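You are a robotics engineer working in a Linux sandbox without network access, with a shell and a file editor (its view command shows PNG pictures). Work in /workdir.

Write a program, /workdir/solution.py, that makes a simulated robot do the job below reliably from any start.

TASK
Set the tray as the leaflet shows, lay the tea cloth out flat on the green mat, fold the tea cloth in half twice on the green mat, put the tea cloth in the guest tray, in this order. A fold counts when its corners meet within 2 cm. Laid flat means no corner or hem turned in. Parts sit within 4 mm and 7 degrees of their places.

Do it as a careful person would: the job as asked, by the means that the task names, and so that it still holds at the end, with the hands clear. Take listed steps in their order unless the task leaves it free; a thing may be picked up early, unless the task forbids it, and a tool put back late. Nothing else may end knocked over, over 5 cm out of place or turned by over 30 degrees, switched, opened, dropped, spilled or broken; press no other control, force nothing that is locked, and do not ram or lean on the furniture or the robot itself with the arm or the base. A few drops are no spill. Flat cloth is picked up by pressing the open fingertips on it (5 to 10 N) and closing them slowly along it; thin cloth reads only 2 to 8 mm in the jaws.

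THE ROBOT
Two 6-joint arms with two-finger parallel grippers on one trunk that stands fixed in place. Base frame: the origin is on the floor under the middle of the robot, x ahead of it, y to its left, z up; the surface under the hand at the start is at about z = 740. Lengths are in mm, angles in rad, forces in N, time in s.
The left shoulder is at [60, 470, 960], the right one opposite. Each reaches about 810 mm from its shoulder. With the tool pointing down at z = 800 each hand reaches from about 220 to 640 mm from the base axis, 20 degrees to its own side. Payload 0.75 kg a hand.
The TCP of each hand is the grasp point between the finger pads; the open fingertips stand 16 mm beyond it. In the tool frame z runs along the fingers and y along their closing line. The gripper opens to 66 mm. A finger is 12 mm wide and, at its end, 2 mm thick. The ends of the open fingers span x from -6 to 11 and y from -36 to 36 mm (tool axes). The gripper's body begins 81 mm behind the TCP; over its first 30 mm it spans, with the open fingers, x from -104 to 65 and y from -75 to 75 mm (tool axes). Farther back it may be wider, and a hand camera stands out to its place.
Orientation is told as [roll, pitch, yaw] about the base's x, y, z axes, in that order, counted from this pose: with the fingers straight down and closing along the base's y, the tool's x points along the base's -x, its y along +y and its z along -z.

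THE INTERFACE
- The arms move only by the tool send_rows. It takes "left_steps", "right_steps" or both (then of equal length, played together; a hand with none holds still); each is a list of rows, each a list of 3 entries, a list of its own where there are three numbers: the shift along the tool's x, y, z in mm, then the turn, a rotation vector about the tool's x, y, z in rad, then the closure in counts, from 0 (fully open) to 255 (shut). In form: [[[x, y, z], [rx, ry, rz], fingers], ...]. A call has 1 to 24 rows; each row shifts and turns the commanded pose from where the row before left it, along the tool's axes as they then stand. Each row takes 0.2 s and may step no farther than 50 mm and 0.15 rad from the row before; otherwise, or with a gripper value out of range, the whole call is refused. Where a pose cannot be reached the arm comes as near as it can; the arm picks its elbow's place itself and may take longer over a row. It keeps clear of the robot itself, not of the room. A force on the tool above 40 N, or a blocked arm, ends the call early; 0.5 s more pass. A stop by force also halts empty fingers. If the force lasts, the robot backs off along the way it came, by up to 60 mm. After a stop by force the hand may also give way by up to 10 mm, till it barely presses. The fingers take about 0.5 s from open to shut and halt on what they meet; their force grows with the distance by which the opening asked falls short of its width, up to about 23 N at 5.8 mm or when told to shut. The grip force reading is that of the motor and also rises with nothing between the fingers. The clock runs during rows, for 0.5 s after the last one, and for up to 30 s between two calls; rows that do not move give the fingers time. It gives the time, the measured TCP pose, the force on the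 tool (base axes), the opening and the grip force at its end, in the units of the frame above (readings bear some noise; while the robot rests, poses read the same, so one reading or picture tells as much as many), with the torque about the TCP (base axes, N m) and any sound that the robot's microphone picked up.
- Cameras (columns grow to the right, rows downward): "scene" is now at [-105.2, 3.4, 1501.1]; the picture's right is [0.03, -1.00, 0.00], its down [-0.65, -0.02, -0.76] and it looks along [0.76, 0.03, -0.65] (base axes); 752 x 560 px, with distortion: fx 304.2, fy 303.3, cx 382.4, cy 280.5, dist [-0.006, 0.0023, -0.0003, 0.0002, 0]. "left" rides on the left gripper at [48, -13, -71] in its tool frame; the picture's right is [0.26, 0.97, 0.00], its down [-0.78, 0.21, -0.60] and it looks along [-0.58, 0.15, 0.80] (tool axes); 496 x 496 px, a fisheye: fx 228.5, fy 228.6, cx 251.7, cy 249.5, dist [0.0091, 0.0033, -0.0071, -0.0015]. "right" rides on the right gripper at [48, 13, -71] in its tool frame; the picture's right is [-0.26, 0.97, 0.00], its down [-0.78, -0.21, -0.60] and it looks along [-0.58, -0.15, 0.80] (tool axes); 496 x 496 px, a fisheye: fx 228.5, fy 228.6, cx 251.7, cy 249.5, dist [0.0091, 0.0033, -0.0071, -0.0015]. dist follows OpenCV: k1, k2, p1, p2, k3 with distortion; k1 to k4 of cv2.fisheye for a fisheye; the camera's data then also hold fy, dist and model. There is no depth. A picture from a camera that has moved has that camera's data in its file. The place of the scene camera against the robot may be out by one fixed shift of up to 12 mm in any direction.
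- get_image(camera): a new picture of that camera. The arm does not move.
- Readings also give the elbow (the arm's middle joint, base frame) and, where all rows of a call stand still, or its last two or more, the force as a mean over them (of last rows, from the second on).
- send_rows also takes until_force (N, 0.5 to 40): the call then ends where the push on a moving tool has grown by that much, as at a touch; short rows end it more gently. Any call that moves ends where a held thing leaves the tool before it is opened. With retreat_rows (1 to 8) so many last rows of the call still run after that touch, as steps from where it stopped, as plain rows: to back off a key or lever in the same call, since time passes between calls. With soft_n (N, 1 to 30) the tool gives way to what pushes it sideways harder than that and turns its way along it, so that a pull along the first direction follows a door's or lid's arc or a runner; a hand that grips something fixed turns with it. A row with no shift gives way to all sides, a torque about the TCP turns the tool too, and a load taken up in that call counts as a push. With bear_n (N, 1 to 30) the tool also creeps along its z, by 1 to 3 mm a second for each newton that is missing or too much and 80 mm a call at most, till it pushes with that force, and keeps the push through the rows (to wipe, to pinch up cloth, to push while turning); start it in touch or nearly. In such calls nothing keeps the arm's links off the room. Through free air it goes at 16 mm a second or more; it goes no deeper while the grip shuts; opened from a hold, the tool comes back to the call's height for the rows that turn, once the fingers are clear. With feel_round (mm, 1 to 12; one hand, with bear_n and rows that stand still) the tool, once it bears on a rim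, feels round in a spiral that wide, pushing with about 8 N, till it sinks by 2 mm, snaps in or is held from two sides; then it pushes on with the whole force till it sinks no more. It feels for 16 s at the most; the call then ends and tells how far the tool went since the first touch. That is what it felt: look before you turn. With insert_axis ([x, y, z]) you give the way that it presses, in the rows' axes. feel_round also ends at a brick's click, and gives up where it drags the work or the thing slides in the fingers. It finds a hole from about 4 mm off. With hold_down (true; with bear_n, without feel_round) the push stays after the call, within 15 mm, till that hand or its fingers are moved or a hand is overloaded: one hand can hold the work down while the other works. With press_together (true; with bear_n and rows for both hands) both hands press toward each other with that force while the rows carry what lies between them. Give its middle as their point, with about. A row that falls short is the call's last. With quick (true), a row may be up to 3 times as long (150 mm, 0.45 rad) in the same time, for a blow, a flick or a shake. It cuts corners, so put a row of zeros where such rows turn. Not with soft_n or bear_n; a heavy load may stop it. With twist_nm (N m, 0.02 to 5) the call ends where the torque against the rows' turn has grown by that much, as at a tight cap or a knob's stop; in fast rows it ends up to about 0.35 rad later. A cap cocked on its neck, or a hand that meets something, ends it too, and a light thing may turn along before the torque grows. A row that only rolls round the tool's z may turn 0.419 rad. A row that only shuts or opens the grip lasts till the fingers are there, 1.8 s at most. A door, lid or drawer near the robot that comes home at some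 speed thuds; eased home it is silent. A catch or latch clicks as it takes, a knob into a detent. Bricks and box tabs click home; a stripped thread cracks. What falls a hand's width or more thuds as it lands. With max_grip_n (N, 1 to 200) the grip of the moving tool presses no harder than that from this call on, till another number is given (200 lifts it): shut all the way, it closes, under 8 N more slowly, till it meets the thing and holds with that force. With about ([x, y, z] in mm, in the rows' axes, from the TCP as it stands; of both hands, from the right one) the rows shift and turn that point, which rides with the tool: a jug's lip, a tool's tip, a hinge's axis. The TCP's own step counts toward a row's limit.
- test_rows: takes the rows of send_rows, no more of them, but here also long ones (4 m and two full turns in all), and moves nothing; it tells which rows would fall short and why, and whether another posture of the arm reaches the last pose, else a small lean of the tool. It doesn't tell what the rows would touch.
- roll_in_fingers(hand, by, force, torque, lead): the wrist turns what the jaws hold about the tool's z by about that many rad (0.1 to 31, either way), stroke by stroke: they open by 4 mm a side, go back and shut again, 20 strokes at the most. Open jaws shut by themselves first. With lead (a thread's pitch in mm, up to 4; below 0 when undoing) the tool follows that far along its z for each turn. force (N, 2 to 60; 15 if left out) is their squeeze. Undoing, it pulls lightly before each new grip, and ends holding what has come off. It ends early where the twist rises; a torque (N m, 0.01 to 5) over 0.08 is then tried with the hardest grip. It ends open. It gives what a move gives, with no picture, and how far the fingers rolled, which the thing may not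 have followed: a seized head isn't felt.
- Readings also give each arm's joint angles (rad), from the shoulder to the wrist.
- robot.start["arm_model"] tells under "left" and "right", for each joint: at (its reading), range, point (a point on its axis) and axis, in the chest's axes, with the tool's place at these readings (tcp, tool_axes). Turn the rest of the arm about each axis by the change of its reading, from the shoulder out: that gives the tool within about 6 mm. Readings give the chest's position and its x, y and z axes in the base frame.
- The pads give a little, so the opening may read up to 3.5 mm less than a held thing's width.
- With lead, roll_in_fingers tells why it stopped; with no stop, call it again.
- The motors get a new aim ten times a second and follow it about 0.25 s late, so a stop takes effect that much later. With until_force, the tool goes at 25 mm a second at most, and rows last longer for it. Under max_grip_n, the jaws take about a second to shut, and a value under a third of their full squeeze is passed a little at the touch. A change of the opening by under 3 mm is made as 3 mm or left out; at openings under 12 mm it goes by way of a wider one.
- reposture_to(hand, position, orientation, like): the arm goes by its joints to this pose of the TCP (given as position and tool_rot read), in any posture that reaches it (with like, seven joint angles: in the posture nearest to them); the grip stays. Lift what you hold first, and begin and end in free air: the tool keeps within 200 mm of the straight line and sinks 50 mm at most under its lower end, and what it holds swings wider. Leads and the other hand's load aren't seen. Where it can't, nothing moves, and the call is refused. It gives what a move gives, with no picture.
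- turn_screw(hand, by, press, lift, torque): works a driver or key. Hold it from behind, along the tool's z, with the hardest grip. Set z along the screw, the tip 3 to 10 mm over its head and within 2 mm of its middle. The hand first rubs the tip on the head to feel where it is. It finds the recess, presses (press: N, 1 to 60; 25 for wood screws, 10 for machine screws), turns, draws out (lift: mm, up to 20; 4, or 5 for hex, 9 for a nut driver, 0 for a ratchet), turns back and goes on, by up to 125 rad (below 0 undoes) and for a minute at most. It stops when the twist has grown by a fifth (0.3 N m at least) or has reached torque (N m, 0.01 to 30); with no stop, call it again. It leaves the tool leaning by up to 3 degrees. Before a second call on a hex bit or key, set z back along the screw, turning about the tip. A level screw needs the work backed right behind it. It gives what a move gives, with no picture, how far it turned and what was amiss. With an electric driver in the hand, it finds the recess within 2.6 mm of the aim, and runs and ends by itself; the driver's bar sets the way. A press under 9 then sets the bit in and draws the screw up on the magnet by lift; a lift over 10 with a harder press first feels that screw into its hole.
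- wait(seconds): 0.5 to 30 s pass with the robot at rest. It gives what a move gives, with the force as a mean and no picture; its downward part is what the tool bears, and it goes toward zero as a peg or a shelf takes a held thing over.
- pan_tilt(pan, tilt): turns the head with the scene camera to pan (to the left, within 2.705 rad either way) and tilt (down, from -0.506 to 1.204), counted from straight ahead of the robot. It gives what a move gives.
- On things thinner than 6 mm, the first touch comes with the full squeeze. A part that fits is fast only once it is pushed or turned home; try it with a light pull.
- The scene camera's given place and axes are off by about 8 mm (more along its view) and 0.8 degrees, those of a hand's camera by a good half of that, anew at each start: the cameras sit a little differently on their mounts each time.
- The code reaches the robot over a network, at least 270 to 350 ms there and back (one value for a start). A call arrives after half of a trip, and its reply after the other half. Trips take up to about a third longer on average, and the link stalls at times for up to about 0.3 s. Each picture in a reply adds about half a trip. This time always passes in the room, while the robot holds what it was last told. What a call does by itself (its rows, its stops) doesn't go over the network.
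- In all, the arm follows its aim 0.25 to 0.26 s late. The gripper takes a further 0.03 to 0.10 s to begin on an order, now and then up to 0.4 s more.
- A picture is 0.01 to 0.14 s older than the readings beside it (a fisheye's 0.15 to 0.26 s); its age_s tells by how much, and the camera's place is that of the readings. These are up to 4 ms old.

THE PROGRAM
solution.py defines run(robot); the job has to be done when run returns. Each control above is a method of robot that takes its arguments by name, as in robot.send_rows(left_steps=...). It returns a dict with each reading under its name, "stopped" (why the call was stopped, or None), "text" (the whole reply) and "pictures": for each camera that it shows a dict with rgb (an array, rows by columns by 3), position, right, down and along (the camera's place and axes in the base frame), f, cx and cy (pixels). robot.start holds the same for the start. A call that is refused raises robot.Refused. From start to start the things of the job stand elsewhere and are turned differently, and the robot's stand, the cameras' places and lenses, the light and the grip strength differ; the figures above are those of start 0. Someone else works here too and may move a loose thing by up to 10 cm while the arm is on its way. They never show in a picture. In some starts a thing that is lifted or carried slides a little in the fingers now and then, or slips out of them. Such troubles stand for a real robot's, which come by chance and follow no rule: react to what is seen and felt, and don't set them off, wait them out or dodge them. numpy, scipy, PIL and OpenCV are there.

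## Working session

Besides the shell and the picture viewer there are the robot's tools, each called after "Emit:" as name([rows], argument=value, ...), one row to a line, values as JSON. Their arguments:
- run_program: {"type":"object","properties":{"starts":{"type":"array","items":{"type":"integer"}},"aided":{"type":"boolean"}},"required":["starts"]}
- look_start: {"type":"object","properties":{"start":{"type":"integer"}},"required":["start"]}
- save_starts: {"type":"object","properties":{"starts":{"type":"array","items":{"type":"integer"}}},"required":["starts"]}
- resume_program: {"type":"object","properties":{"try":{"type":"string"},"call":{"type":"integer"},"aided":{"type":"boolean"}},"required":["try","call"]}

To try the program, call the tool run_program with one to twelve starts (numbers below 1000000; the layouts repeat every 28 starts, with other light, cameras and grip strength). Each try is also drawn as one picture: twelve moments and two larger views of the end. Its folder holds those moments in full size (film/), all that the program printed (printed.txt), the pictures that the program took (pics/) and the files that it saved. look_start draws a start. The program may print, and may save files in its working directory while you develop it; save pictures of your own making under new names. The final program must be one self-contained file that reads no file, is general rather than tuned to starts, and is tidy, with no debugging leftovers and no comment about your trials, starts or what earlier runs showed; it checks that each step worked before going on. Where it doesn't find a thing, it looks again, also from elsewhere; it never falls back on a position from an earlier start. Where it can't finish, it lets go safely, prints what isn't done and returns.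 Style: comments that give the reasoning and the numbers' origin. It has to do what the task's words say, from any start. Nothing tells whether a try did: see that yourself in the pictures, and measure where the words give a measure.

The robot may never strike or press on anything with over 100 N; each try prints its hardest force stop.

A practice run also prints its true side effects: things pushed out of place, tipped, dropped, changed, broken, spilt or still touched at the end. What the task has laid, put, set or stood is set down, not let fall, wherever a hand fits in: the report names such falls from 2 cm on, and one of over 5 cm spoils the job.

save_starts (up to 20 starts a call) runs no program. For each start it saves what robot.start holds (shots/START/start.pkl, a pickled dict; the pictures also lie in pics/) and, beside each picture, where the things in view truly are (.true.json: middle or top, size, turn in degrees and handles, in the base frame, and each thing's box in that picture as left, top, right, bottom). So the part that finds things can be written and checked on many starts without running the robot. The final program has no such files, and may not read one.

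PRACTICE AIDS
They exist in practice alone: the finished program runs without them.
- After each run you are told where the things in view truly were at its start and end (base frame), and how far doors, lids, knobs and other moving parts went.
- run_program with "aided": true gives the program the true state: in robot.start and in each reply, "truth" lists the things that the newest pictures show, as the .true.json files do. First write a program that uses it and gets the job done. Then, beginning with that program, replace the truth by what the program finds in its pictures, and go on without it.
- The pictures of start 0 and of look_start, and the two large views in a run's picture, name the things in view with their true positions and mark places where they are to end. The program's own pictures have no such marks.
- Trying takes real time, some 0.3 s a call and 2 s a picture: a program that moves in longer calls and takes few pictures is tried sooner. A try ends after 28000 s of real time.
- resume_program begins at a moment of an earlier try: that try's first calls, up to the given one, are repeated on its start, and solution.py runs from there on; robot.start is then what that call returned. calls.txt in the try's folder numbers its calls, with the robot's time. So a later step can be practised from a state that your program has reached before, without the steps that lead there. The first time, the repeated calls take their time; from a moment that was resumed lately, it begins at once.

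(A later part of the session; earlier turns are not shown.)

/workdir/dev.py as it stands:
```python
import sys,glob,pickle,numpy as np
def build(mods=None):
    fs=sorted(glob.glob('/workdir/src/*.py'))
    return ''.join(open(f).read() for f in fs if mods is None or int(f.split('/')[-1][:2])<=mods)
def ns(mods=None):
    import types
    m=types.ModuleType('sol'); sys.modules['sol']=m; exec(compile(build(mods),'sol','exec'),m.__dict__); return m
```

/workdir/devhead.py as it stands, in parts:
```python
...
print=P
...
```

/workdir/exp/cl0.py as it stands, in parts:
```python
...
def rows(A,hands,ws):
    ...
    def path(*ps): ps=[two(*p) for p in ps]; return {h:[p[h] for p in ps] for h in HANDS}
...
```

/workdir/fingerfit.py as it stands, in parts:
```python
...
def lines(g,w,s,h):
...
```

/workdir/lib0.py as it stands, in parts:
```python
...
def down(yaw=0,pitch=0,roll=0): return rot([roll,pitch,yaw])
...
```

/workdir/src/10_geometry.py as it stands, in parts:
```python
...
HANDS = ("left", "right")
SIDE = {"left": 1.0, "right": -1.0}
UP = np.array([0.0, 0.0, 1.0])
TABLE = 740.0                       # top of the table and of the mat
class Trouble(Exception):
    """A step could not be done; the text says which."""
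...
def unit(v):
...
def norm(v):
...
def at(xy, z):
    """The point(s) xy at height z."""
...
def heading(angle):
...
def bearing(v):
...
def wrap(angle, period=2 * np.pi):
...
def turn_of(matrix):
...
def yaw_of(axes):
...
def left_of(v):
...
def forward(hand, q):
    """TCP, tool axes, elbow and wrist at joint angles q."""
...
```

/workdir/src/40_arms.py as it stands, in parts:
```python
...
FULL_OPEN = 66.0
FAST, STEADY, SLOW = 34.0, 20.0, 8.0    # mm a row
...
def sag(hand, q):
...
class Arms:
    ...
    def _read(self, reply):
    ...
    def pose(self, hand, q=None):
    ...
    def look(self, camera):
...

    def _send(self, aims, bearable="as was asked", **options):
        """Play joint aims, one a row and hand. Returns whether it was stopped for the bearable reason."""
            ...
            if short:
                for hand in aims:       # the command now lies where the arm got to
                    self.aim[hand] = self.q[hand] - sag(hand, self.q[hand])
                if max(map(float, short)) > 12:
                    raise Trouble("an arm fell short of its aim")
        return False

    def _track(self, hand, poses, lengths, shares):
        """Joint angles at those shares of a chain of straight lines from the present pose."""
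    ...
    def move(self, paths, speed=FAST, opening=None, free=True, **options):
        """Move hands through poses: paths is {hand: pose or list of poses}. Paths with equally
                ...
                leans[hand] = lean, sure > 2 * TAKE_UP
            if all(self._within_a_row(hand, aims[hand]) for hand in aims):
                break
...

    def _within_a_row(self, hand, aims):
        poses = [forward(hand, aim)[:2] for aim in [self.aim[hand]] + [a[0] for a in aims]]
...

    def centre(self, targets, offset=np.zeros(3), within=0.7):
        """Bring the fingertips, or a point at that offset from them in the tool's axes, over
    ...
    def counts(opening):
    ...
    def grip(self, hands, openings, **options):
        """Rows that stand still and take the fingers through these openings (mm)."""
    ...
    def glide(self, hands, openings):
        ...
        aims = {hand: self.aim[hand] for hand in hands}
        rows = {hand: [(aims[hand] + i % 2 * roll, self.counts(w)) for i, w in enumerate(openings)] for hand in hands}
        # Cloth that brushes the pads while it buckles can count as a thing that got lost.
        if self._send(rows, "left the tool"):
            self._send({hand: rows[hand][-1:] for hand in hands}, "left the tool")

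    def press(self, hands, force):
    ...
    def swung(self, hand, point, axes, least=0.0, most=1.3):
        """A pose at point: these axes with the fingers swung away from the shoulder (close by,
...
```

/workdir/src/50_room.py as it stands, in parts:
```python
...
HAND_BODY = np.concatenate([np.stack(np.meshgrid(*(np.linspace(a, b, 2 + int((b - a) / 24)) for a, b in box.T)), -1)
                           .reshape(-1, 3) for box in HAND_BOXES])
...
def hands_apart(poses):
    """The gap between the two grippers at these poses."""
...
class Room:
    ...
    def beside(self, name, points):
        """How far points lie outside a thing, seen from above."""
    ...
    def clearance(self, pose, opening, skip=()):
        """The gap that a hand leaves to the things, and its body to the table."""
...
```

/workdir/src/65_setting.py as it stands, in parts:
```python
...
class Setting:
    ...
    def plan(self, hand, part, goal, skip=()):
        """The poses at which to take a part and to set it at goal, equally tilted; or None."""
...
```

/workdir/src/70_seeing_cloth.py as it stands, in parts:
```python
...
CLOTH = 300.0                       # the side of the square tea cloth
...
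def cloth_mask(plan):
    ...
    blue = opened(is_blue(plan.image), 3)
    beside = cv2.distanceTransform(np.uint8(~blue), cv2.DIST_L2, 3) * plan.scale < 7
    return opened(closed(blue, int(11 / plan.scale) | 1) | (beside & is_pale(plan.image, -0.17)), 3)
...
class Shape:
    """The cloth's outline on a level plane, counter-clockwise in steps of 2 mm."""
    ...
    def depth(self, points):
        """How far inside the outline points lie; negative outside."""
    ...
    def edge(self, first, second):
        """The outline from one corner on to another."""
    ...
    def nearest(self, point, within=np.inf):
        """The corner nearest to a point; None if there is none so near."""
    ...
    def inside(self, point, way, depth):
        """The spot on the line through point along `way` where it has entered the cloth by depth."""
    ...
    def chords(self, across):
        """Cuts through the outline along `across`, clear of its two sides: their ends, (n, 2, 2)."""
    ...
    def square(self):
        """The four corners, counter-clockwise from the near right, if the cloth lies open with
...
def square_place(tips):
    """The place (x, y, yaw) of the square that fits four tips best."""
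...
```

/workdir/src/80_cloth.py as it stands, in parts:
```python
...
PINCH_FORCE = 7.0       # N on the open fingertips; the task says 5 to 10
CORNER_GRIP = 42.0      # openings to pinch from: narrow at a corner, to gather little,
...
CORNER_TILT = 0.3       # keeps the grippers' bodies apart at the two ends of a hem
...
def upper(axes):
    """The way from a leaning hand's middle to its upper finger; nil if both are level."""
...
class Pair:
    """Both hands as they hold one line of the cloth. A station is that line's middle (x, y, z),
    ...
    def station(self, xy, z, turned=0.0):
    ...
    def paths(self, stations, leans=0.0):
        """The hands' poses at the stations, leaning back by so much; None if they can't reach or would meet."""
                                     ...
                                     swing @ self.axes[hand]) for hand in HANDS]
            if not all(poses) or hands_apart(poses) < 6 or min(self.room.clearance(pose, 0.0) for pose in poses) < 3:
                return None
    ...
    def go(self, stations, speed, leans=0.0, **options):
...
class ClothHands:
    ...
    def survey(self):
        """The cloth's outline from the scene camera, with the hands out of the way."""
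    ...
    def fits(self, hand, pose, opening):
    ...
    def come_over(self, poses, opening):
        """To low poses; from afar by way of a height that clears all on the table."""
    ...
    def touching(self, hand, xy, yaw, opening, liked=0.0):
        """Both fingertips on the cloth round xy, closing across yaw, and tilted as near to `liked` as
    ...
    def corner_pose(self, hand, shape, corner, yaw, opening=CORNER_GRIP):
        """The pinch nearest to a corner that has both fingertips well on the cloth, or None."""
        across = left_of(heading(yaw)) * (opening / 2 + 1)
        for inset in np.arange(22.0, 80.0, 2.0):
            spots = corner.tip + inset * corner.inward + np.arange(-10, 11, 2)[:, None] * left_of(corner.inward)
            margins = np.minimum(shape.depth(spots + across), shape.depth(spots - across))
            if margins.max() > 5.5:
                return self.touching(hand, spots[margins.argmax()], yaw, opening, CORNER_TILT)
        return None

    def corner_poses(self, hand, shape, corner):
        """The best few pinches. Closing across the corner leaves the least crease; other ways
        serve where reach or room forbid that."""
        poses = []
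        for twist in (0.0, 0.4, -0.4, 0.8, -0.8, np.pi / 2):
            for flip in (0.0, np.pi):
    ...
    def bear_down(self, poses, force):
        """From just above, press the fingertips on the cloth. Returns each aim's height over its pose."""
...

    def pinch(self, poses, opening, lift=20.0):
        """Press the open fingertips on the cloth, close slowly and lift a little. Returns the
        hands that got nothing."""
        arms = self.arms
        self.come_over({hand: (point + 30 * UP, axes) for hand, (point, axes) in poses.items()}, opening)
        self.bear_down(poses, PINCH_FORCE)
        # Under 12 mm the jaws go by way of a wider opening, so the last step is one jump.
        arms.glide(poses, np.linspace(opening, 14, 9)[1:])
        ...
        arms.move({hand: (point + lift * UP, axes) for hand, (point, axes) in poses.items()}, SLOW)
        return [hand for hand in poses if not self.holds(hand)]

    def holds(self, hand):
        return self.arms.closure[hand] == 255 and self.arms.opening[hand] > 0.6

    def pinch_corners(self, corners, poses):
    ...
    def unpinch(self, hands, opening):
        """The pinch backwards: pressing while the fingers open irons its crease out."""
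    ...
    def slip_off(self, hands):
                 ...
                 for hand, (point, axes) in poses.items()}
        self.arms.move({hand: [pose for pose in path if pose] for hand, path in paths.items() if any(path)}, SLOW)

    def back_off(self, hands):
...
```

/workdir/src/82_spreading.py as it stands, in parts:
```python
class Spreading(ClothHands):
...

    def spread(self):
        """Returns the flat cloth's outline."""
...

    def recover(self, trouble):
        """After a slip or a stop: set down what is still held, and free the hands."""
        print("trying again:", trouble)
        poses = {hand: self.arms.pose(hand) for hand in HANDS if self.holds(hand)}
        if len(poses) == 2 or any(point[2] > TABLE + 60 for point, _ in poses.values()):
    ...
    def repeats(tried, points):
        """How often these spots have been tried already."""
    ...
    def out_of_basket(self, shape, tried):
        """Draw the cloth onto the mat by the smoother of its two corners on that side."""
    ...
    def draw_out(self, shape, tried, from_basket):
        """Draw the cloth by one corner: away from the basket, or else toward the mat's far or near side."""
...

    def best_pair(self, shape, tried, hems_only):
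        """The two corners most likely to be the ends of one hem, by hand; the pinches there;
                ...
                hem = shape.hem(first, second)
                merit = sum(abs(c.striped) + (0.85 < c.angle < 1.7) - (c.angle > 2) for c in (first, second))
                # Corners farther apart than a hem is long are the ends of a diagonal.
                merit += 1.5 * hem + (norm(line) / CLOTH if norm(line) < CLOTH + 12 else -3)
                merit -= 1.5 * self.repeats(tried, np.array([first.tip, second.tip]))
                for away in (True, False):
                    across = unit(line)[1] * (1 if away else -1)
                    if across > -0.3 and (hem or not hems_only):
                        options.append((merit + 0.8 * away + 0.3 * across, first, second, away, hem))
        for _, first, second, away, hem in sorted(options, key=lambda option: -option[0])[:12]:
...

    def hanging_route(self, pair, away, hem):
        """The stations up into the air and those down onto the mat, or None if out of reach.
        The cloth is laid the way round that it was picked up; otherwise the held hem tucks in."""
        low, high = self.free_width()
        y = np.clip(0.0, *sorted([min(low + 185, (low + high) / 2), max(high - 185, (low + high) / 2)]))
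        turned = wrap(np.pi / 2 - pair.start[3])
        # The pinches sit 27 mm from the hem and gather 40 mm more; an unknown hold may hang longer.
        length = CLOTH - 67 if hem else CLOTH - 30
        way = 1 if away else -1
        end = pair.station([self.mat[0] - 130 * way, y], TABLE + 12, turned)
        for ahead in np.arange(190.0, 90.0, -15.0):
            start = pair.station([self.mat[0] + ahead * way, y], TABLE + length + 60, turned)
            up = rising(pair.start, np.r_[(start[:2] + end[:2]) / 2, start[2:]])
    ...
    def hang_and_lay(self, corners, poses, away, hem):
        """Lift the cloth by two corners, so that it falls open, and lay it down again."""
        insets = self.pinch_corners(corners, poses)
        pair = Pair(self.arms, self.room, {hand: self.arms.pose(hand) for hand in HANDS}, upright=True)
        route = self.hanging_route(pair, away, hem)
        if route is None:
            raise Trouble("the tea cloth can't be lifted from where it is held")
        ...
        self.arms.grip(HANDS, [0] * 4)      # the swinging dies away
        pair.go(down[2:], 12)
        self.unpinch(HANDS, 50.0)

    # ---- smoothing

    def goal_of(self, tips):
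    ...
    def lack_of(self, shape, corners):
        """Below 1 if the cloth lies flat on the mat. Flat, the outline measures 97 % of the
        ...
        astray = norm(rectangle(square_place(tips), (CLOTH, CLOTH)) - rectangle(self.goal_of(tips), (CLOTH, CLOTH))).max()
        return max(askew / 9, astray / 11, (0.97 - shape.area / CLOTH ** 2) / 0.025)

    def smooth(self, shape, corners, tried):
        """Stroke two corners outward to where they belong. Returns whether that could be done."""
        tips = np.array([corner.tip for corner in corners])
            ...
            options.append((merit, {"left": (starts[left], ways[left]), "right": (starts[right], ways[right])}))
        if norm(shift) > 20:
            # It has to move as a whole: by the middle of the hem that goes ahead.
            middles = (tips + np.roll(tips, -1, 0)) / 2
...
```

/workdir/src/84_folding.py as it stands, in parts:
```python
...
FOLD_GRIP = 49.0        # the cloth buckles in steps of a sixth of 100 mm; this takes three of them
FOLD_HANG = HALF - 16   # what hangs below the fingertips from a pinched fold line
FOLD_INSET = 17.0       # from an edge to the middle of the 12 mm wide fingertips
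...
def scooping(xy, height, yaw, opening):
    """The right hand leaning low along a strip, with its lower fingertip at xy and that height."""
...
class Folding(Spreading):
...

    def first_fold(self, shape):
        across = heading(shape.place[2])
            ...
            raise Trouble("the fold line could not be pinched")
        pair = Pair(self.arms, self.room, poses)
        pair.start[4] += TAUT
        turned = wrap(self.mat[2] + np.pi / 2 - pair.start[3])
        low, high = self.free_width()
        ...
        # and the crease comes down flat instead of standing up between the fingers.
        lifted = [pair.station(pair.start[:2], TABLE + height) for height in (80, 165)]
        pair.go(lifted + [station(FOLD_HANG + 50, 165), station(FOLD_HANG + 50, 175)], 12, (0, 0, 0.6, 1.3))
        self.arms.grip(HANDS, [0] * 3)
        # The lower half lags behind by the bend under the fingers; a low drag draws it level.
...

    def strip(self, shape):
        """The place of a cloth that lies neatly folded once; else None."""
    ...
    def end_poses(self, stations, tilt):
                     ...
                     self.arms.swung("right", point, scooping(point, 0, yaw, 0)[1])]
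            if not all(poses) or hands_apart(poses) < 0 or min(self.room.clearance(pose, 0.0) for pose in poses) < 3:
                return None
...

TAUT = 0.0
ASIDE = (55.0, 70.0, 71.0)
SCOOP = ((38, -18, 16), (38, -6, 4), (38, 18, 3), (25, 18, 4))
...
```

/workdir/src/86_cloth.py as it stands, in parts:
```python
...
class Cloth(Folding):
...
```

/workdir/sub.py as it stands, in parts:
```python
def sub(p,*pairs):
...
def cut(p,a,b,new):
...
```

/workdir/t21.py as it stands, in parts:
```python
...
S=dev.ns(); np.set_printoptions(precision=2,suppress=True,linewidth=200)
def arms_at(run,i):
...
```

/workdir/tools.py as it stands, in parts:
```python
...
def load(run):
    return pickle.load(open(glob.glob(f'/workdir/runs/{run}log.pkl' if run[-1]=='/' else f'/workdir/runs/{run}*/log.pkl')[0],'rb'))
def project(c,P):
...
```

```bash
cd /workdir && cat sub.py && cat > /tmp/ed.py <<'E'
import sys; sys.path.insert(0,'/workdir'); from sub import *
cut('src/40_arms.py','    def _send(self','    def _track(','''    def _send(self, aims, **options):
        """Play joint aims, one a row and hand. Returns whether a force that was asked for stopped it."""
        count = len(next(iter(aims.values())))
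        size, first = int(np.ceil(count / np.ceil(count / 24))), 0
        held = {hand: self.opening[hand] for hand in aims if self.holds(hand) and aims[hand][-1][1] == 255}
        while first < count:
            steps = {}
            for hand, series in aims.items():
                steps[hand + "_steps"] = rows = []
                position, axes = forward(hand, self.aim[hand])[:2]
                for aim, closure in series[first:first + size]:
                    ahead, turned = forward(hand, aim)[:2]
                    shift, twist = (ahead - position) @ axes, turn_of(axes.T @ turned)
                    rows.append([shift.round(3).tolist(), twist.round(5).tolist(), int(closure)])
                    position, axes, self.aim[hand], self.closure[hand] = ahead, turned, aim, closure
            try:
                reply = self.robot.send_rows(**steps, **options)
            except self.robot.Refused as refusal:
                self._lose_aim(aims)
                raise Trouble("a move was refused: %s" % refusal) from None
            self._read(reply)
            stopped = reply["stopped"]
            if stopped:
                for hand in aims:       # a stop sets the command to the measured pose
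                    self.aim[hand] = self.q[hand].copy()
                if "as was asked" in stopped:
                    return True
                # Cloth that only brushes a pad counts as a thing that got lost, too.
                if "left the tool" not in stopped or any(self.opening[hand] < max(0.6, width - 12) for hand, width in held.items()):
                    raise Trouble("a move was " + stopped.split(";")[0])
                first += max(int(re.search(r"row (\\d+)", stopped)[1]) - 1, 1)
                continue
            short = re.findall(r"short by ([\\d.]+) mm", reply["text"])
            if short:
                self._lose_aim(aims)
                if max(map(float, short)) > 12:
                    raise Trouble("an arm fell short of its aim")
            first += size
        return False

    def _lose_aim(self, hands):
        """The command now lies where the arms have got to."""
        for hand in hands:
            self.aim[hand] = self.q[hand] - sag(hand, self.q[hand])

    def holds(self, hand):
        return self.closure[hand] == 255 and self.opening[hand] > 0.6

''')
sub('src/40_arms.py',('''        rows = {hand: [(aims[hand] + i % 2 * roll, self.counts(w)) for i, w in enumerate(openings)] for hand in hands}
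        # Cloth that brushes the pads while it buckles can count as a thing that got lost.
        if self._send(rows, "left the tool"):
            self._send({hand: rows[hand][-1:] for hand in hands}, "left the tool")
''','''        self._send({hand: [(aims[hand] + i % 2 * roll, self.counts(w)) for i, w in enumerate(openings)] for hand in hands})
'''))
sub('src/80_cloth.py',
('hands_apart(poses) < 6 or','hands_apart(poses) < 0 or'),
('''        return [hand for hand in poses if not self.holds(hand)]

    def holds(self, hand):
        return self.arms.closure[hand] == 255 and self.arms.opening[hand] > 0.6
''','''        return [hand for hand in poses if not arms.holds(hand)]
'''),
('''        """The pinch nearest to a corner that has both fingertips well on the cloth, or None."""
        across = left_of(heading(yaw)) * (opening / 2 + 1)
        for inset in np.arange(22.0, 80.0, 2.0):
            spots = corner.tip + inset * corner.inward + np.arange(-10, 11, 2)[:, None] * left_of(corner.inward)
            margins = np.minimum(shape.depth(spots + across), shape.depth(spots - across))
            if margins.max() > 5.5:
                return self.touching(hand, spots[margins.argmax()], yaw, opening, CORNER_TILT)
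        return None
''','''        """The pinch nearest to a corner that has both fingertips well on the cloth, or None.
        A pinch far from the tip would crumple it, so a narrow corner is first tried astride."""
        across = left_of(heading(yaw)) * (opening / 2 + 1)
        line = corner.tip + np.arange(-10, 11, 2)[:, None] * left_of(corner.inward)
        for inset in np.arange(22.0, 37.0 if opening == CORNER_GRIP else 80.0, 2.0):
            spots = line + inset * corner.inward
            margins = np.minimum(shape.depth(spots + across), shape.depth(spots - across))
            if margins.max() > 5.5:
                return self.touching(hand, spots[margins.argmax()], yaw, opening, CORNER_TILT)
        spots = line + 24 * corner.inward
        if opening == CORNER_GRIP and abs(heading(yaw) @ corner.inward) > 0.65:
            return self.touching(hand, spots[shape.depth(spots).argmax()], yaw, opening, CORNER_TILT)
        return None
'''),
('''        self.arms.move({hand: [pose for pose in path if pose] for hand, path in paths.items() if any(path)}, SLOW)
''','''        for legs, opening in ((slice(0, 1), 14.0), (slice(1, 3), (14.0, 60.0))):
            self.arms.move({hand: [pose for pose in path[legs] if pose] for hand, path in paths.items() if any(path[legs])},
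                           SLOW, opening)
'''))
sub('src/70_seeing_cloth.py',('''    beside = cv2.distanceTransform(np.uint8(~blue), cv2.DIST_L2, 3) * plan.scale < 7''','''    beside = cv2.distanceTransform(np.uint8(~blue), cv2.DIST_L2, 3) < 7 / plan.scale'''))
cut('src/82_spreading.py','    def spread(self):','    def recover(','''    def spread(self, held=()):
        """Returns the flat cloth's outline. held are spots at which it was last held."""
        tried, strokes, lack = [], 0, np.inf
        for _ in range(36):
            shape = self.survey()
            corners = shape.square()
            try:
                if corners:
                    before, lack = lack, self.lack_of(shape, corners)
                    # Strokes take out ripples. If they no longer help, only ripples may be left.
                    strokes += 1 if lack < 0.8 * before else 2
                    if lack > 1 and strokes < 10 and self.smooth(shape, corners):
                        continue
                    if lack < 1.6:
                        return shape
                strokes, lack = 0, np.inf
                on_basket = (self.room.beside("basket", shape.outline) < 8).mean()
                pair = None if on_basket > 0.3 else self.best_pair(shape, tried, held, hems_only=on_basket > 0.03)
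                if pair:
                    held = self.hang_and_lay(*pair)
                elif on_basket > 0.85:
                    self.out_of_basket(shape, tried)
                else:
                    self.draw_out(shape, tried, on_basket > 0.03)
            except Trouble as trouble:
                self.recover(trouble)
        raise Trouble("the tea cloth would not lie flat")

''')
sub('src/82_spreading.py',('if self.holds(hand)}','if self.arms.holds(hand)}'),
('def best_pair(self, shape, tried, hems_only):','def best_pair(self, shape, tried, held, hems_only):'),
('''                merit = sum(abs(c.striped) + (0.85 < c.angle < 1.7) - (c.angle > 2) for c in (first, second))
                # Corners farther apart than a hem is long are the ends of a diagonal.
                merit += 1.5 * hem + (norm(line) / CLOTH if norm(line) < CLOTH + 12 else -3)
                merit -= 1.5 * self.repeats(tried, np.array([first.tip, second.tip]))
''','''                # The weights are log odds, fitted to pictures of crumpled cloth with known corners.
                merit = sum(0.8 * abs(c.striped) + 1.6 * (c.angle < 1.75) - 0.7 * (c.angle > 2) for c in (first, second))
                merit += 0.7 * hem - max(norm(line) - CLOTH, 0) / 20 - max(CLOTH - 10 - norm(line), 0) / 100
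                merit -= max(Shape.STEP * len(shape.edge(first, second)) - CLOTH - 20, 0) / 17
                # Weight opens only the folds that run across the hang, so the next hem is another.
                merit -= 2.5 * all(any(norm(c.tip - spot) < 75 for spot in held) for c in (first, second))
                merit -= 1.5 * self.repeats(tried, np.array([first.tip, second.tip]))
'''),
('merit + 0.8 * away + 0.3 * across','merit + 0.5 * away + 0.2 * across'),
('''    def hanging_route(self, pair, away, hem):
        """The stations up into the air and those down onto the mat, or None if out of reach.
        The cloth''','''    def hanging_route(self, pair, away, hem, squared=1.0):
        """The stations up into the air and those down onto the mat, or None if out of reach.
        squared is the share of the turn that would bring the hem in line with the mat. The cloth'''),
('''        turned = wrap(np.pi / 2 - pair.start[3])
''','''        turned = squared * wrap(np.pi / 2 - pair.start[3])
'''),
('''        way = 1 if away else -1
        end = pair.station([self.mat[0] - 130 * way, y], TABLE + 12, turned)
''','''        middle, way = np.array([self.mat[0], y]), heading(pair.start[3] + turned - np.pi / 2) * (1 if away else -1)
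        end = pair.station(middle - 130 * way, TABLE + 12, turned)
'''),
('pair.station([self.mat[0] + ahead * way, y], TABLE + length + 60, turned)','pair.station(middle + ahead * way, TABLE + length + 60, turned)'),
('''so that it falls open, and lay it down again."""''','''so that it falls open, and lay it down again. Returns where they lie."""'''),
('''        route = self.hanging_route(pair, away, hem)
        if route is None:''','''        route = next(filter(None, (self.hanging_route(pair, away, hem, squared) for squared in (1.0, 0.8, 0.6))), None)
        if route is None:'''),
('''        pair.go(down[2:], 12)
        self.unpinch(HANDS, 50.0)
''','''        pair.go(down[2:], 12)
        spots = [self.arms.pose(hand)[0][:2] for hand in HANDS]
        self.unpinch(HANDS, 50.0)
        return spots
'''),
('''        return max(askew / 9, astray / 11, (0.97 - shape.area / CLOTH ** 2) / 0.025)

    def smooth(self, shape, corners, tried):
        """Stroke two corners outward to where they belong. Returns whether that could be done."""''','''        blunt = max(corner.blunt for corner in corners)
        return max(askew / 8, astray / 11, (0.975 - shape.area / CLOTH ** 2) / 0.025, (blunt - 4) / 5)

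    def smooth(self, shape, corners):
        """Stroke two spots on the outline outward to where they belong. Returns whether that could be done."""'''),
('''        if norm(shift) > 20:
''','''        for across in heading(square_place(tips)[2] + np.array([0, np.pi / 2])):
            # A ripple that runs out at two sides draws them in; it is pulled out where that shows most.
            ends = min(shape.chords(across), key=lambda ends: norm(ends[1] - ends[0]))
            lack = CLOTH - 3 - norm(ends[1] - ends[0])
            pulls = [(end - 20 * s * across, s * (lack / 2 + 4) * across) for end, s in zip(ends, (-1, 1))]
            options += [(lack + 4, dict(zip(HANDS, order))) for order in (pulls[::-1], pulls)]
        if norm(shift) > 20:
'''))
E
python3 /tmp/ed.py && grep -n "self.holds" src/*.py
```

```text
def sub(p,*pairs):
    s=open(p).read()
    for a,b in pairs:
        assert s.count(a)==1,(p,a,s.count(a)); s=s.replace(a,b)
    open(p,'w').write(s)
def cut(p,a,b,new):
    "replace from a up to (not including) b"
    s=open(p).read(); assert s.count(a)==1,(p,a,s.count(a)); i=s.index(a); j=s.index(b,i+1) if b else len(s); open(p,'w').write(s[:i]+new+s[j:])
src/40_arms.py:63:        held = {hand: self.opening[hand] for hand in aims if self.holds(hand) and aims[hand][-1][1] == 255}
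src/84_folding.py:166:        if not self.holds("left"):
```

```bash
cd /workdir && cat > /tmp/ed.py <<'E'
import sys; sys.path.insert(0,'/workdir'); from sub import *
sub('src/40_arms.py',('''            steps = {}
            for hand, series in aims.items():
                steps[hand + "_steps"] = rows = []
                position, axes = forward(hand, self.aim[hand])[:2]
                for aim, closure in series[first:first + size]:
                    ahead, turned = forward(hand, aim)[:2]
                    shift, twist = (ahead - position) @ axes, turn_of(axes.T @ turned)
                    rows.append([shift.round(3).tolist(), twist.round(5).tolist(), int(closure)])
                    position, axes, self.aim[hand], self.closure[hand] = ahead, turned, aim, closure
            try:
                reply = self.robot.send_rows(**steps, **options)
            except self.robot.Refused as refusal:
                self._lose_aim(aims)
                raise Trouble("a move was refused: %s" % refusal) from None
            self._read(reply)
''','''            chunks = {hand: series[first:first + size] for hand, series in aims.items()}
            try:
                reply = self.robot.send_rows(**{hand + "_steps": self._rows(hand, chunks[hand]) for hand in aims}, **options)
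            except self.robot.Refused as refusal:
                raise Trouble("a move was refused: %s" % refusal) from None
            self._read(reply)
            for hand in aims:
                self.aim[hand], self.closure[hand] = chunks[hand][-1]
'''),('''    def _lose_aim(self, hands):
        """The command now lies where the arms have got to."""
        for hand in hands:
            self.aim[hand] = self.q[hand] - sag(hand, self.q[hand])
''','''    def _rows(self, hand, aims):
        poses = [forward(hand, aim)[:2] for aim in [self.aim[hand]] + [aim for aim, _ in aims]]
        return [[((b[0] - a[0]) @ a[1]).round(3).tolist(), turn_of(a[1].T @ b[1]).round(5).tolist(), int(closure)]
                for a, b, (_, closure) in zip(poses, poses[1:], aims)]
'''),('''                self._lose_aim(aims)
''','''                for hand in aims:       # the command now lies where the arm got to
                    self.aim[hand] = self.q[hand] - sag(hand, self.q[hand])
'''),('stopped)[1]) - 1, 1)','stopped)[1]) - 2, 1)'),
('''            if all(self._within_a_row(hand, aims[hand]) for hand in aims):''','''            if all(norm(shift) < 49 and norm(twist) < 0.147 for hand in aims for shift, twist, _ in self._rows(hand, aims[hand])):'''))
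cut('src/40_arms.py','    def _within_a_row','    def centre(','')
sub('src/80_cloth.py',('''    def pinch(self, poses, opening, lift=20.0):
        """Press the open fingertips on the cloth, close slowly and lift a little. Returns the
        hands that got nothing."""
        arms = self.arms
        self.come_over({hand: (point + 30 * UP, axes) for hand, (point, axes) in poses.items()}, opening)
        self.bear_down(poses, PINCH_FORCE)
''','''    def pinch(self, poses, opening, lift=20.0, within=np.inf):
        """Press the open fingertips on the cloth, close slowly and lift a little. Returns the hands
        that got nothing. within is how far off the hands may come down along their closing lines."""
        arms, aimed = self.arms, poses
        self.come_over({hand: (point + 30 * UP, axes) for hand, (point, axes) in poses.items()}, opening)
        for last in (False, False, True):
            self.bear_down(aimed, PINCH_FORCE)
            off = {hand: (arms.pose(hand)[0] - point) @ axes[:, 1] for hand, (point, axes) in poses.items()}
            aimed = {hand: (point - off[hand] * axes[:, 1], axes) for hand, (point, axes) in aimed.items() if abs(off[hand]) > within}
            if last or not aimed:
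                break
            arms.move({hand: (arms.pose(hand)[0] + 4 * UP, axes) for hand, (_, axes) in aimed.items()}, SLOW)
            arms.move({hand: (point + 30 * UP, axes) for hand, (point, axes) in aimed.items()}, 14)
'''))
cut('src/84_folding.py','    def first_fold(self','        pair = Pair(self.arms','''    def fold_line(self, tips):
        """The pinches at the middles of the two side hems, whose ends are tips[hand], near one first."""
        poses = {}
        for hand, (near, far) in tips.items():
            inward = left_of(unit(far - near)) * -SIDE[hand]
            poses[hand] = self.touching(hand, (near + far) / 2 + FOLD_INSET * inward, bearing(inward), FOLD_GRIP)
        if not all(poses.values()):
            raise Trouble("there is no room to pinch the fold line")
        return poses

    def see_tips(self, tips, within):
        """Those corners anew, from each hand's own camera."""
        seen = {}
        for hand, ends in tips.items():
            shape = Shape.seen(self.arms.look(hand), ends.mean(0), 420.0, scale=0.7)
            corners = [shape and shape.nearest(end, within) for end in ends]
            if not all(corners):
                raise Trouble("a corner of the tea cloth is not where it was")
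            seen[hand] = shape, np.array([corner.tip for corner in corners])
        return seen

    def first_fold(self, shape):
        arms = self.arms
        tips = np.array([corner.tip for corner in shape.square()])
        tips = {"left": tips[[3, 2]], "right": tips[[0, 1]]}
        self.come_over({hand: arms.swung(hand, point + 120 * UP, axes) for hand, (point, axes) in self.fold_line(tips).items()}, FULL_OPEN)
        arms.grip(HANDS, [FULL_OPEN])
        seen = self.see_tips(tips, 20)
        poses = self.fold_line({hand: ends for hand, (_, ends) in seen.items()})
        for hand, (point, axes) in poses.items():      # the hem is seldom quite straight
            inward = heading(yaw_of(axes))
            poses[hand] = point + at((seen[hand][0].inside(point[:2], inward, FOLD_INSET) - point[:2]), 0.0), axes
        # A pinch that has taken one step of the cloth too many reads over 8 mm, and its fold would miss.
        if self.pinch(poses, FOLD_GRIP, within=1.8) or max(arms.opening.values()) > 5:
            self.unpinch(HANDS, FOLD_GRIP)
            raise Trouble("the fold line could not be pinched evenly")
''')
sub('src/84_folding.py',('''        pair.start[4] += TAUT
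''',''),('''        lifted = [pair.station(pair.start[:2], TABLE + height) for height in (80, 165)]
        pair.go(lifted + [station(FOLD_HANG + 50, 165), station(FOLD_HANG + 50, 175)], 12, (0, 0, 0.6, 1.3))
''','''        pair.go([pair.station(pair.start[:2], TABLE + 60)], 12)
        self.check_halves(poses)
        pair.go([pair.station(pair.start[:2], TABLE + 165), station(FOLD_HANG + 50, 165), station(FOLD_HANG + 50, 175)], 12, (0, 0.6, 1.3))
'''),('''    def strip(self, shape):''','''    def check_halves(self, poses):
        pass

    def strip(self, shape):'''),
('if not self.holds("left")','if not arms.holds("left")'),
('TAUT = 0.0\n',''))
E
python3 /tmp/ed.py; cat t9.py | head -40
```

```text
from tools import *
import dev
S=dev.ns(); np.set_printoptions(precision=0,suppress=True,linewidth=200); ims=[]
for run,a,b,o in (('083_start21/',219,235,0),('083_start26/',186,202,0),('083_start22/',191,234,0),('082_start22/',2,18,148)):
    V,c,_=views(run,S); L=load(run); A=S.Arms.__new__(S.Arms); A.calibration=c; A.q={};A.opening={};A.force={}
    for i,(n,k,r) in enumerate(L[:b+1]):
        if 'left_position' in r: A._read(r)
        if i in V:
            T=V[i].truth
            if 'green mat' in T: m=T['green mat']['top'][:2]
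            if i>=a and 'tea cloth' in T:
                C=np.array(T['tea cloth']['own_corners'],float); C[:,:2]=S.world(c.value['mat'],C[:,:2]-m); C=C[np.sort(np.argsort(C[:,1])[:2])]
                print(run,i+o,V[i].name,C.round().tolist(),'K',A.pose('left')[0],A.opening['left'],'S',A.pose('right')[0],A.opening['right'])
                if V[i].name=='right':
                    v=V[i]; P=C.mean(0)+[-40,10,25]; d=S.unit(P-v.position); ex=S.unit(np.cross(d,[0,0,1])); ey=np.cross(d,ex); g=np.mgrid[-90:90:.3,-90:90:.3]
                    im=(255*(np.clip(v.colours(P+g[1][...,None]*ex+g[0][...,None]*ey),0,255)/255)**.6).astype(np.uint8)
                    for q in C:
                        u=q-v.position; u=u*S.norm(P-v.position)/(u@d)+v.position-P; cv2.circle(im,(int((u@ex+90)/.3),int((u@ey+90)/.3)),4,(255,0,0),1)
                    ims.append(im)
sheet(ims,3,'a')
```

```bash
cd /workdir && sed -i "s/for run,a,b,o in (.*/for run,a,b,o in (('083_start21\/',219,235,0),('083_start26\/',186,202,0),('083_start22\/',191,234,0),('082_start22\/',2,18,148),('084_start14\/',137,153,0)):/" t9.py && timeout 300 python3 t9.py 2>&1 | cut -c1-170
```

```text
083_start21/ 219 scene [[465.0, -175.0, 741.0], [472.0, -179.0, 752.0]] K [291. 641. 988.] 14.2 S [ 288. -640.  985.] 14.2
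083_start21/ 223 left [[465.0, -175.0, 741.0], [472.0, -179.0, 752.0]] K [ 338. -162.  812.] 66.0 S [ 289. -641.  986.] 14.2
083_start21/ 231 right [[434.0, -183.0, 744.0], [424.0, -188.0, 757.0]] K [ 360. -144.  838.] 3.6 S [ 438. -221.  798.] 44.2
083_start21/ 235 scene [[435.0, -153.0, 750.0], [400.0, -142.0, 747.0]] K [ 360. -143.  840.] 3.6 S [ 417. -152.  747.] 1.9
083_start26/ 186 scene [[466.0, -185.0, 745.0], [472.0, -180.0, 741.0]] K [288. 639. 984.] 13.9 S [ 291. -639.  983.] 14.2
083_start26/ 190 left [[466.0, -185.0, 745.0], [472.0, -180.0, 741.0]] K [ 340. -162.  813.] 65.5 S [ 292. -640.  984.] 14.2
083_start26/ 198 right [[423.0, -192.0, 741.0], [444.0, -187.0, 741.0]] K [ 361. -147.  840.] 2.1 S [ 437. -222.  793.] 44.3
083_start26/ 202 scene [[430.0, -174.0, 766.0], [435.0, -187.0, 741.0]] K [ 363. -146.  842.] 2.1 S [ 423. -157.  748.] 1.7
083_start22/ 191 scene [[470.0, -123.0, 741.0], [467.0, -123.0, 743.0]] K [290. 639. 985.] 13.4 S [ 290. -638.  984.] 13.9
083_start22/ 195 left [[470.0, -123.0, 741.0], [467.0, -123.0, 743.0]] K [ 334. -125.  815.] 65.6 S [ 290. -639.  985.] 13.9
083_start22/ 205 left [[475.0, -125.0, 742.0], [474.0, -124.0, 743.0]] K [ 335. -124.  820.] 65.8 S [ 291. -639.  986.] 13.9
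083_start22/ 222 left [[466.0, -133.0, 741.0], [464.0, -132.0, 743.0]] K [ 337. -125.  820.] 66.0 S [ 291. -639.  986.] 13.9
083_start22/ 230 right [[457.0, -143.0, 742.0], [433.0, -147.0, 752.0]] K [ 358. -109.  837.] 2.0 S [ 432. -170.  796.] 43.8
083_start22/ 234 scene [[468.0, -123.0, 755.0], [448.0, -143.0, 772.0]] K [ 358. -109.  840.] 2.0 S [ 434. -117.  747.] 2.9
082_start22/ 150 scene [[471.0, -144.0, 743.0], [471.0, -136.0, 748.0]] K [290. 641. 989.] 14.3 S [ 290. -640.  986.] 14.1
082_start22/ 154 left [[471.0, -144.0, 743.0], [471.0, -136.0, 748.0]] K [ 348. -136.  817.] 65.6 S [ 291. -641.  987.] 14.1
082_start22/ 162 right [[448.0, -154.0, 741.0], [435.0, -144.0, 747.0]] K [ 359. -109.  837.] 10.1 S [ 442. -180.  795.] 44.0
082_start22/ 166 scene [[458.0, -144.0, 758.0], [444.0, -137.0, 766.0]] K [ 362. -107.  840.] 10.1 S [ 429. -122.  748.] 2.9
084_start14/ 137 scene [[469.0, -194.0, 743.0], [469.0, -178.0, 747.0]] K [289. 641. 985.] 14.2 S [ 289. -640.  984.] 14.2
084_start14/ 141 left [[469.0, -194.0, 743.0], [469.0, -178.0, 747.0]] K [ 338. -168.  811.] 65.8 S [ 290. -641.  985.] 14.2
084_start14/ 149 right [[454.0, -200.0, 741.0], [455.0, -184.0, 745.0]] K [ 360. -142.  839.] 1.9 S [ 432. -226.  795.] 44.2
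084_start14/ 153 scene [[466.0, -180.0, 764.0], [459.0, -172.0, 762.0]] K [ 363. -140.  842.] 1.9 S [ 436. -165.  747.] 3.8
```

View /workdir/v/a.png

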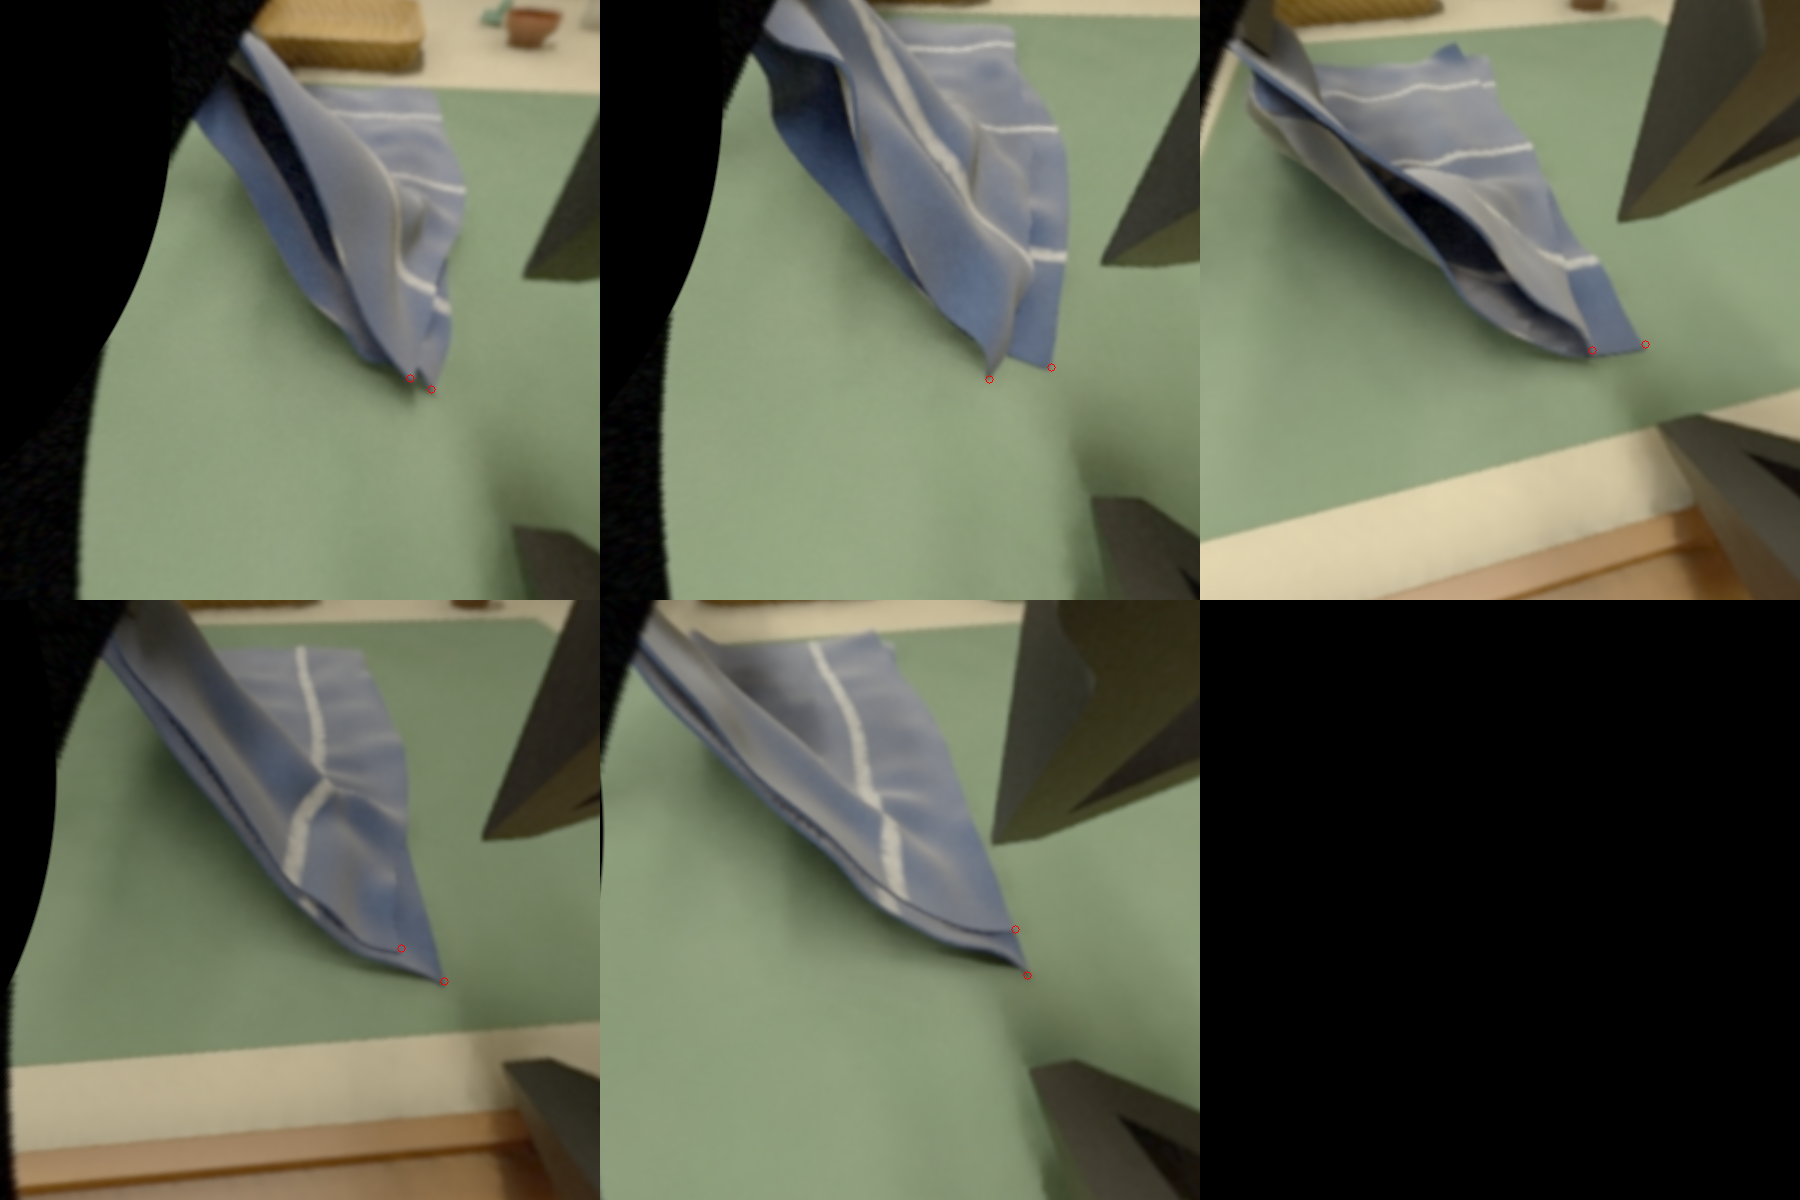

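```bash
cd /workdir && cat > t25.py <<'E'
from t21 import *
for run,i in (('084_start14/',150),('083_start22/',231),('083_start26/',199)):
    a,room=arms_at(run,i); J=S.Cloth(a,room); K=a.pose('left'); corner={150:[454,-200],231:[457,-143],199:[444,-187]}[i]; corner=np.array(corner,float)
    along=S.unit(K[0][:2]-[0,10]-corner); edge=np.linspace(S.at(corner,745),K[0]-[0,10,0],20)
    print(run,K[0])
    for yaw in (0,.25,.5):
      for A,d,h,w in ((52,-12,35,66),(52,-10,3,66),(52,20,3,66),(52,20,3,7),(45,20,3,66),(25,20,4,7),(38,18,3,44)):
        p=S.scooping(corner+A*along-d*S.left_of(along),h,yaw,w); pts=p[0]+S.HAND_BODY@p[1].T
        print('  ',yaw,A,d,h,w,'apart %.0f'%S.hands_apart([K,p]),'cloth %.0f'%S.norm(pts[:,None]-edge).min(),'fits',J.fits('right',p,w),'clear %.0f'%room.clearance(p,w),'upper',(p[0]+S.upper(p[1])*w/2).round())
E
timeout 300 python3 t25.py 2>&1
```

```text
084_start14/ [ 359.91 -142.13  840.43]
   0 52 -12 35 66 apart 43 cloth 47 fits True clear 46 upper [ 402. -138.  819.]
   0 52 -10 3 66 apart 24 cloth 30 fits True clear 22 upper [ 403. -136.  787.]
   0 52 20 3 66 apart 3 cloth 8 fits True clear 34 upper [ 417. -109.  787.]
   0 52 20 3 7 apart 11 cloth 17 fits True clear 14 upper [ 417. -153.  748.]
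   0 45 20 3 66 apart 8 cloth 10 fits True clear 34 upper [ 423. -113.  787.]
   0 25 20 4 7 apart 36 cloth 29 fits True clear 11 upper [ 441. -166.  749.]
   0 38 18 3 44 apart 18 cloth 18 fits True clear 24 upper [ 428. -134.  772.]
   0.25 52 -12 35 66 apart 43 cloth 55 fits True clear 46 upper [ 390. -139.  819.]
   0.25 52 -10 3 66 apart 26 cloth 35 fits True clear 20 upper [ 391. -138.  787.]
   0.25 52 20 3 66 apart 8 cloth 17 fits True clear 34 upper [ 405. -111.  787.]
   0.25 52 20 3 7 apart 16 cloth 22 fits True clear 14 upper [ 415. -154.  748.]
   0.25 45 20 3 66 apart 11 cloth 20 fits True clear 34 upper [ 411. -114.  787.]
   0.25 25 20 4 7 apart 40 cloth 38 fits True clear 11 upper [ 439. -166.  749.]
   0.25 38 18 3 44 apart 20 cloth 27 fits True clear 22 upper [ 420. -135.  772.]
   0.5 52 -12 35 66 apart 40 cloth 59 fits True clear 46 upper [ 379. -144.  819.]
   0.5 52 -10 3 66 apart 25 cloth 41 fits True clear 22 upper [ 380. -142.  787.]
   0.5 52 20 3 66 apart 11 cloth 25 fits True clear 34 upper [ 393. -115.  787.]
   0.5 52 20 3 7 apart 22 cloth 27 fits True clear 14 upper [ 414. -154.  748.]
   0.5 45 20 3 66 apart 15 cloth 29 fits True clear 34 upper [ 399. -119.  787.]
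   0.5 25 20 4 7 apart 45 cloth 44 fits True clear 11 upper [ 438. -166.  749.]
   0.5 38 18 3 44 apart 26 cloth 35 fits True clear 24 upper [ 413. -138.  772.]
083_start22/ [ 357.6  -108.98  837.37]
   0 52 -12 35 66 apart 21 cloth 41 fits True clear 28 upper [404. -93. 819.]
   0 52 -10 3 66 apart 9 cloth 23 fits True clear 7 upper [404. -91. 787.]
   0 52 20 3 66 apart -3 cloth 7 fits True clear 14 upper [411. -62. 787.]
   0 52 20 3 7 apart 1 cloth 11 fits False clear -2 upper [ 411. -106.  748.]
   0 45 20 3 66 apart 2 cloth 4 fits True clear 14 upper [418. -64. 787.]
   0 25 20 4 7 apart 27 cloth 18 fits False clear -1 upper [ 437. -112.  749.]
   0 38 18 3 44 apart 9 cloth 7 fits True clear 10 upper [424. -84. 772.]
   0.25 52 -12 35 66 apart 22 cloth 48 fits True clear 28 upper [391. -95. 819.]
   0.25 52 -10 3 66 apart 12 cloth 31 fits True clear 7 upper [392. -93. 787.]
   0.25 52 20 3 66 apart -6 cloth 9 fits True clear 14 upper [399. -64. 787.]
   0.25 52 20 3 7 apart 2 cloth 18 fits False clear -2 upper [ 410. -106.  748.]
   0.25 45 20 3 66 apart 1 cloth 12 fits True clear 14 upper [406. -65. 787.]
   0.25 25 20 4 7 apart 27 cloth 29 fits False clear -1 upper [ 436. -113.  749.]
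   0.25 38 18 3 44 apart 9 cloth 19 fits True clear 10 upper [416. -85. 772.]
   0.5 52 -12 35 66 apart 20 cloth 55 fits True clear 28 upper [380. -99. 819.]
   0.5 52 -10 3 66 apart 13 cloth 36 fits True clear 7 upper [381. -97. 787.]
   0.5 52 20 3 66 apart -7 cloth 17 fits True clear 14 upper [388. -68. 787.]
   0.5 52 20 3 7 apart 8 cloth 23 fits False clear -2 upper [ 409. -107.  748.]
   0.5 45 20 3 66 apart -3 cloth 21 fits True clear 14 upper [394. -70. 787.]
   0.5 25 20 4 7 apart 31 cloth 38 fits False clear -1 upper [ 435. -113.  749.]
   0.5 38 18 3 44 apart 8 cloth 28 fits True clear 10 upper [409. -88. 772.]
083_start26/ [ 361.14 -147.21  840.93]
   0 52 -12 35 66 apart 36 cloth 38 fits True clear 46 upper [ 391. -132.  819.]
   0 52 -10 3 66 apart 15 cloth 22 fits True clear 26 upper [ 392. -130.  787.]
   0 52 20 3 66 apart -6 cloth 5 fits True clear 34 upper [ 402. -101.  787.]
   0 52 20 3 7 apart -1 cloth 11 fits True clear 14 upper [ 402. -145.  748.]
   0 45 20 3 66 apart -4 cloth 4 fits True clear 34 upper [ 408. -104.  787.]
   0 25 20 4 7 apart 16 cloth 19 fits True clear 15 upper [ 427. -155.  749.]
   0 38 18 3 44 apart 0 cloth 7 fits True clear 26 upper [ 414. -124.  772.]
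   0.25 52 -12 35 66 apart 34 cloth 43 fits True clear 46 upper [ 379. -133.  819.]
   0.25 52 -10 3 66 apart 15 cloth 27 fits True clear 24 upper [ 380. -131.  787.]
   0.25 52 20 3 66 apart -5 cloth 7 fits True clear 34 upper [ 390. -103.  787.]
   0.25 52 20 3 7 apart 2 cloth 15 fits True clear 14 upper [ 401. -146.  748.]
   0.25 45 20 3 66 apart -2 cloth 7 fits True clear 34 upper [ 396. -105.  787.]
   0.25 25 20 4 7 apart 18 cloth 29 fits True clear 12 upper [ 426. -155.  749.]
   0.25 38 18 3 44 apart 5 cloth 17 fits True clear 26 upper [ 406. -125.  772.]
   0.5 52 -12 35 66 apart 29 cloth 48 fits True clear 46 upper [ 367. -138.  819.]
   0.5 52 -10 3 66 apart 12 cloth 32 fits True clear 26 upper [ 368. -136.  787.]
   0.5 52 20 3 66 apart -4 cloth 13 fits True clear 34 upper [ 378. -107.  787.]
   0.5 52 20 3 7 apart 4 cloth 19 fits True clear 14 upper [ 399. -146.  748.]
   0.5 45 20 3 66 apart -1 cloth 17 fits True clear 34 upper [ 385. -110.  787.]
   0.5 25 20 4 7 apart 24 cloth 36 fits True clear 15 upper [ 425. -155.  749.]
   0.5 38 18 3 44 apart 9 cloth 24 fits True clear 26 upper [ 399. -128.  772.]
```

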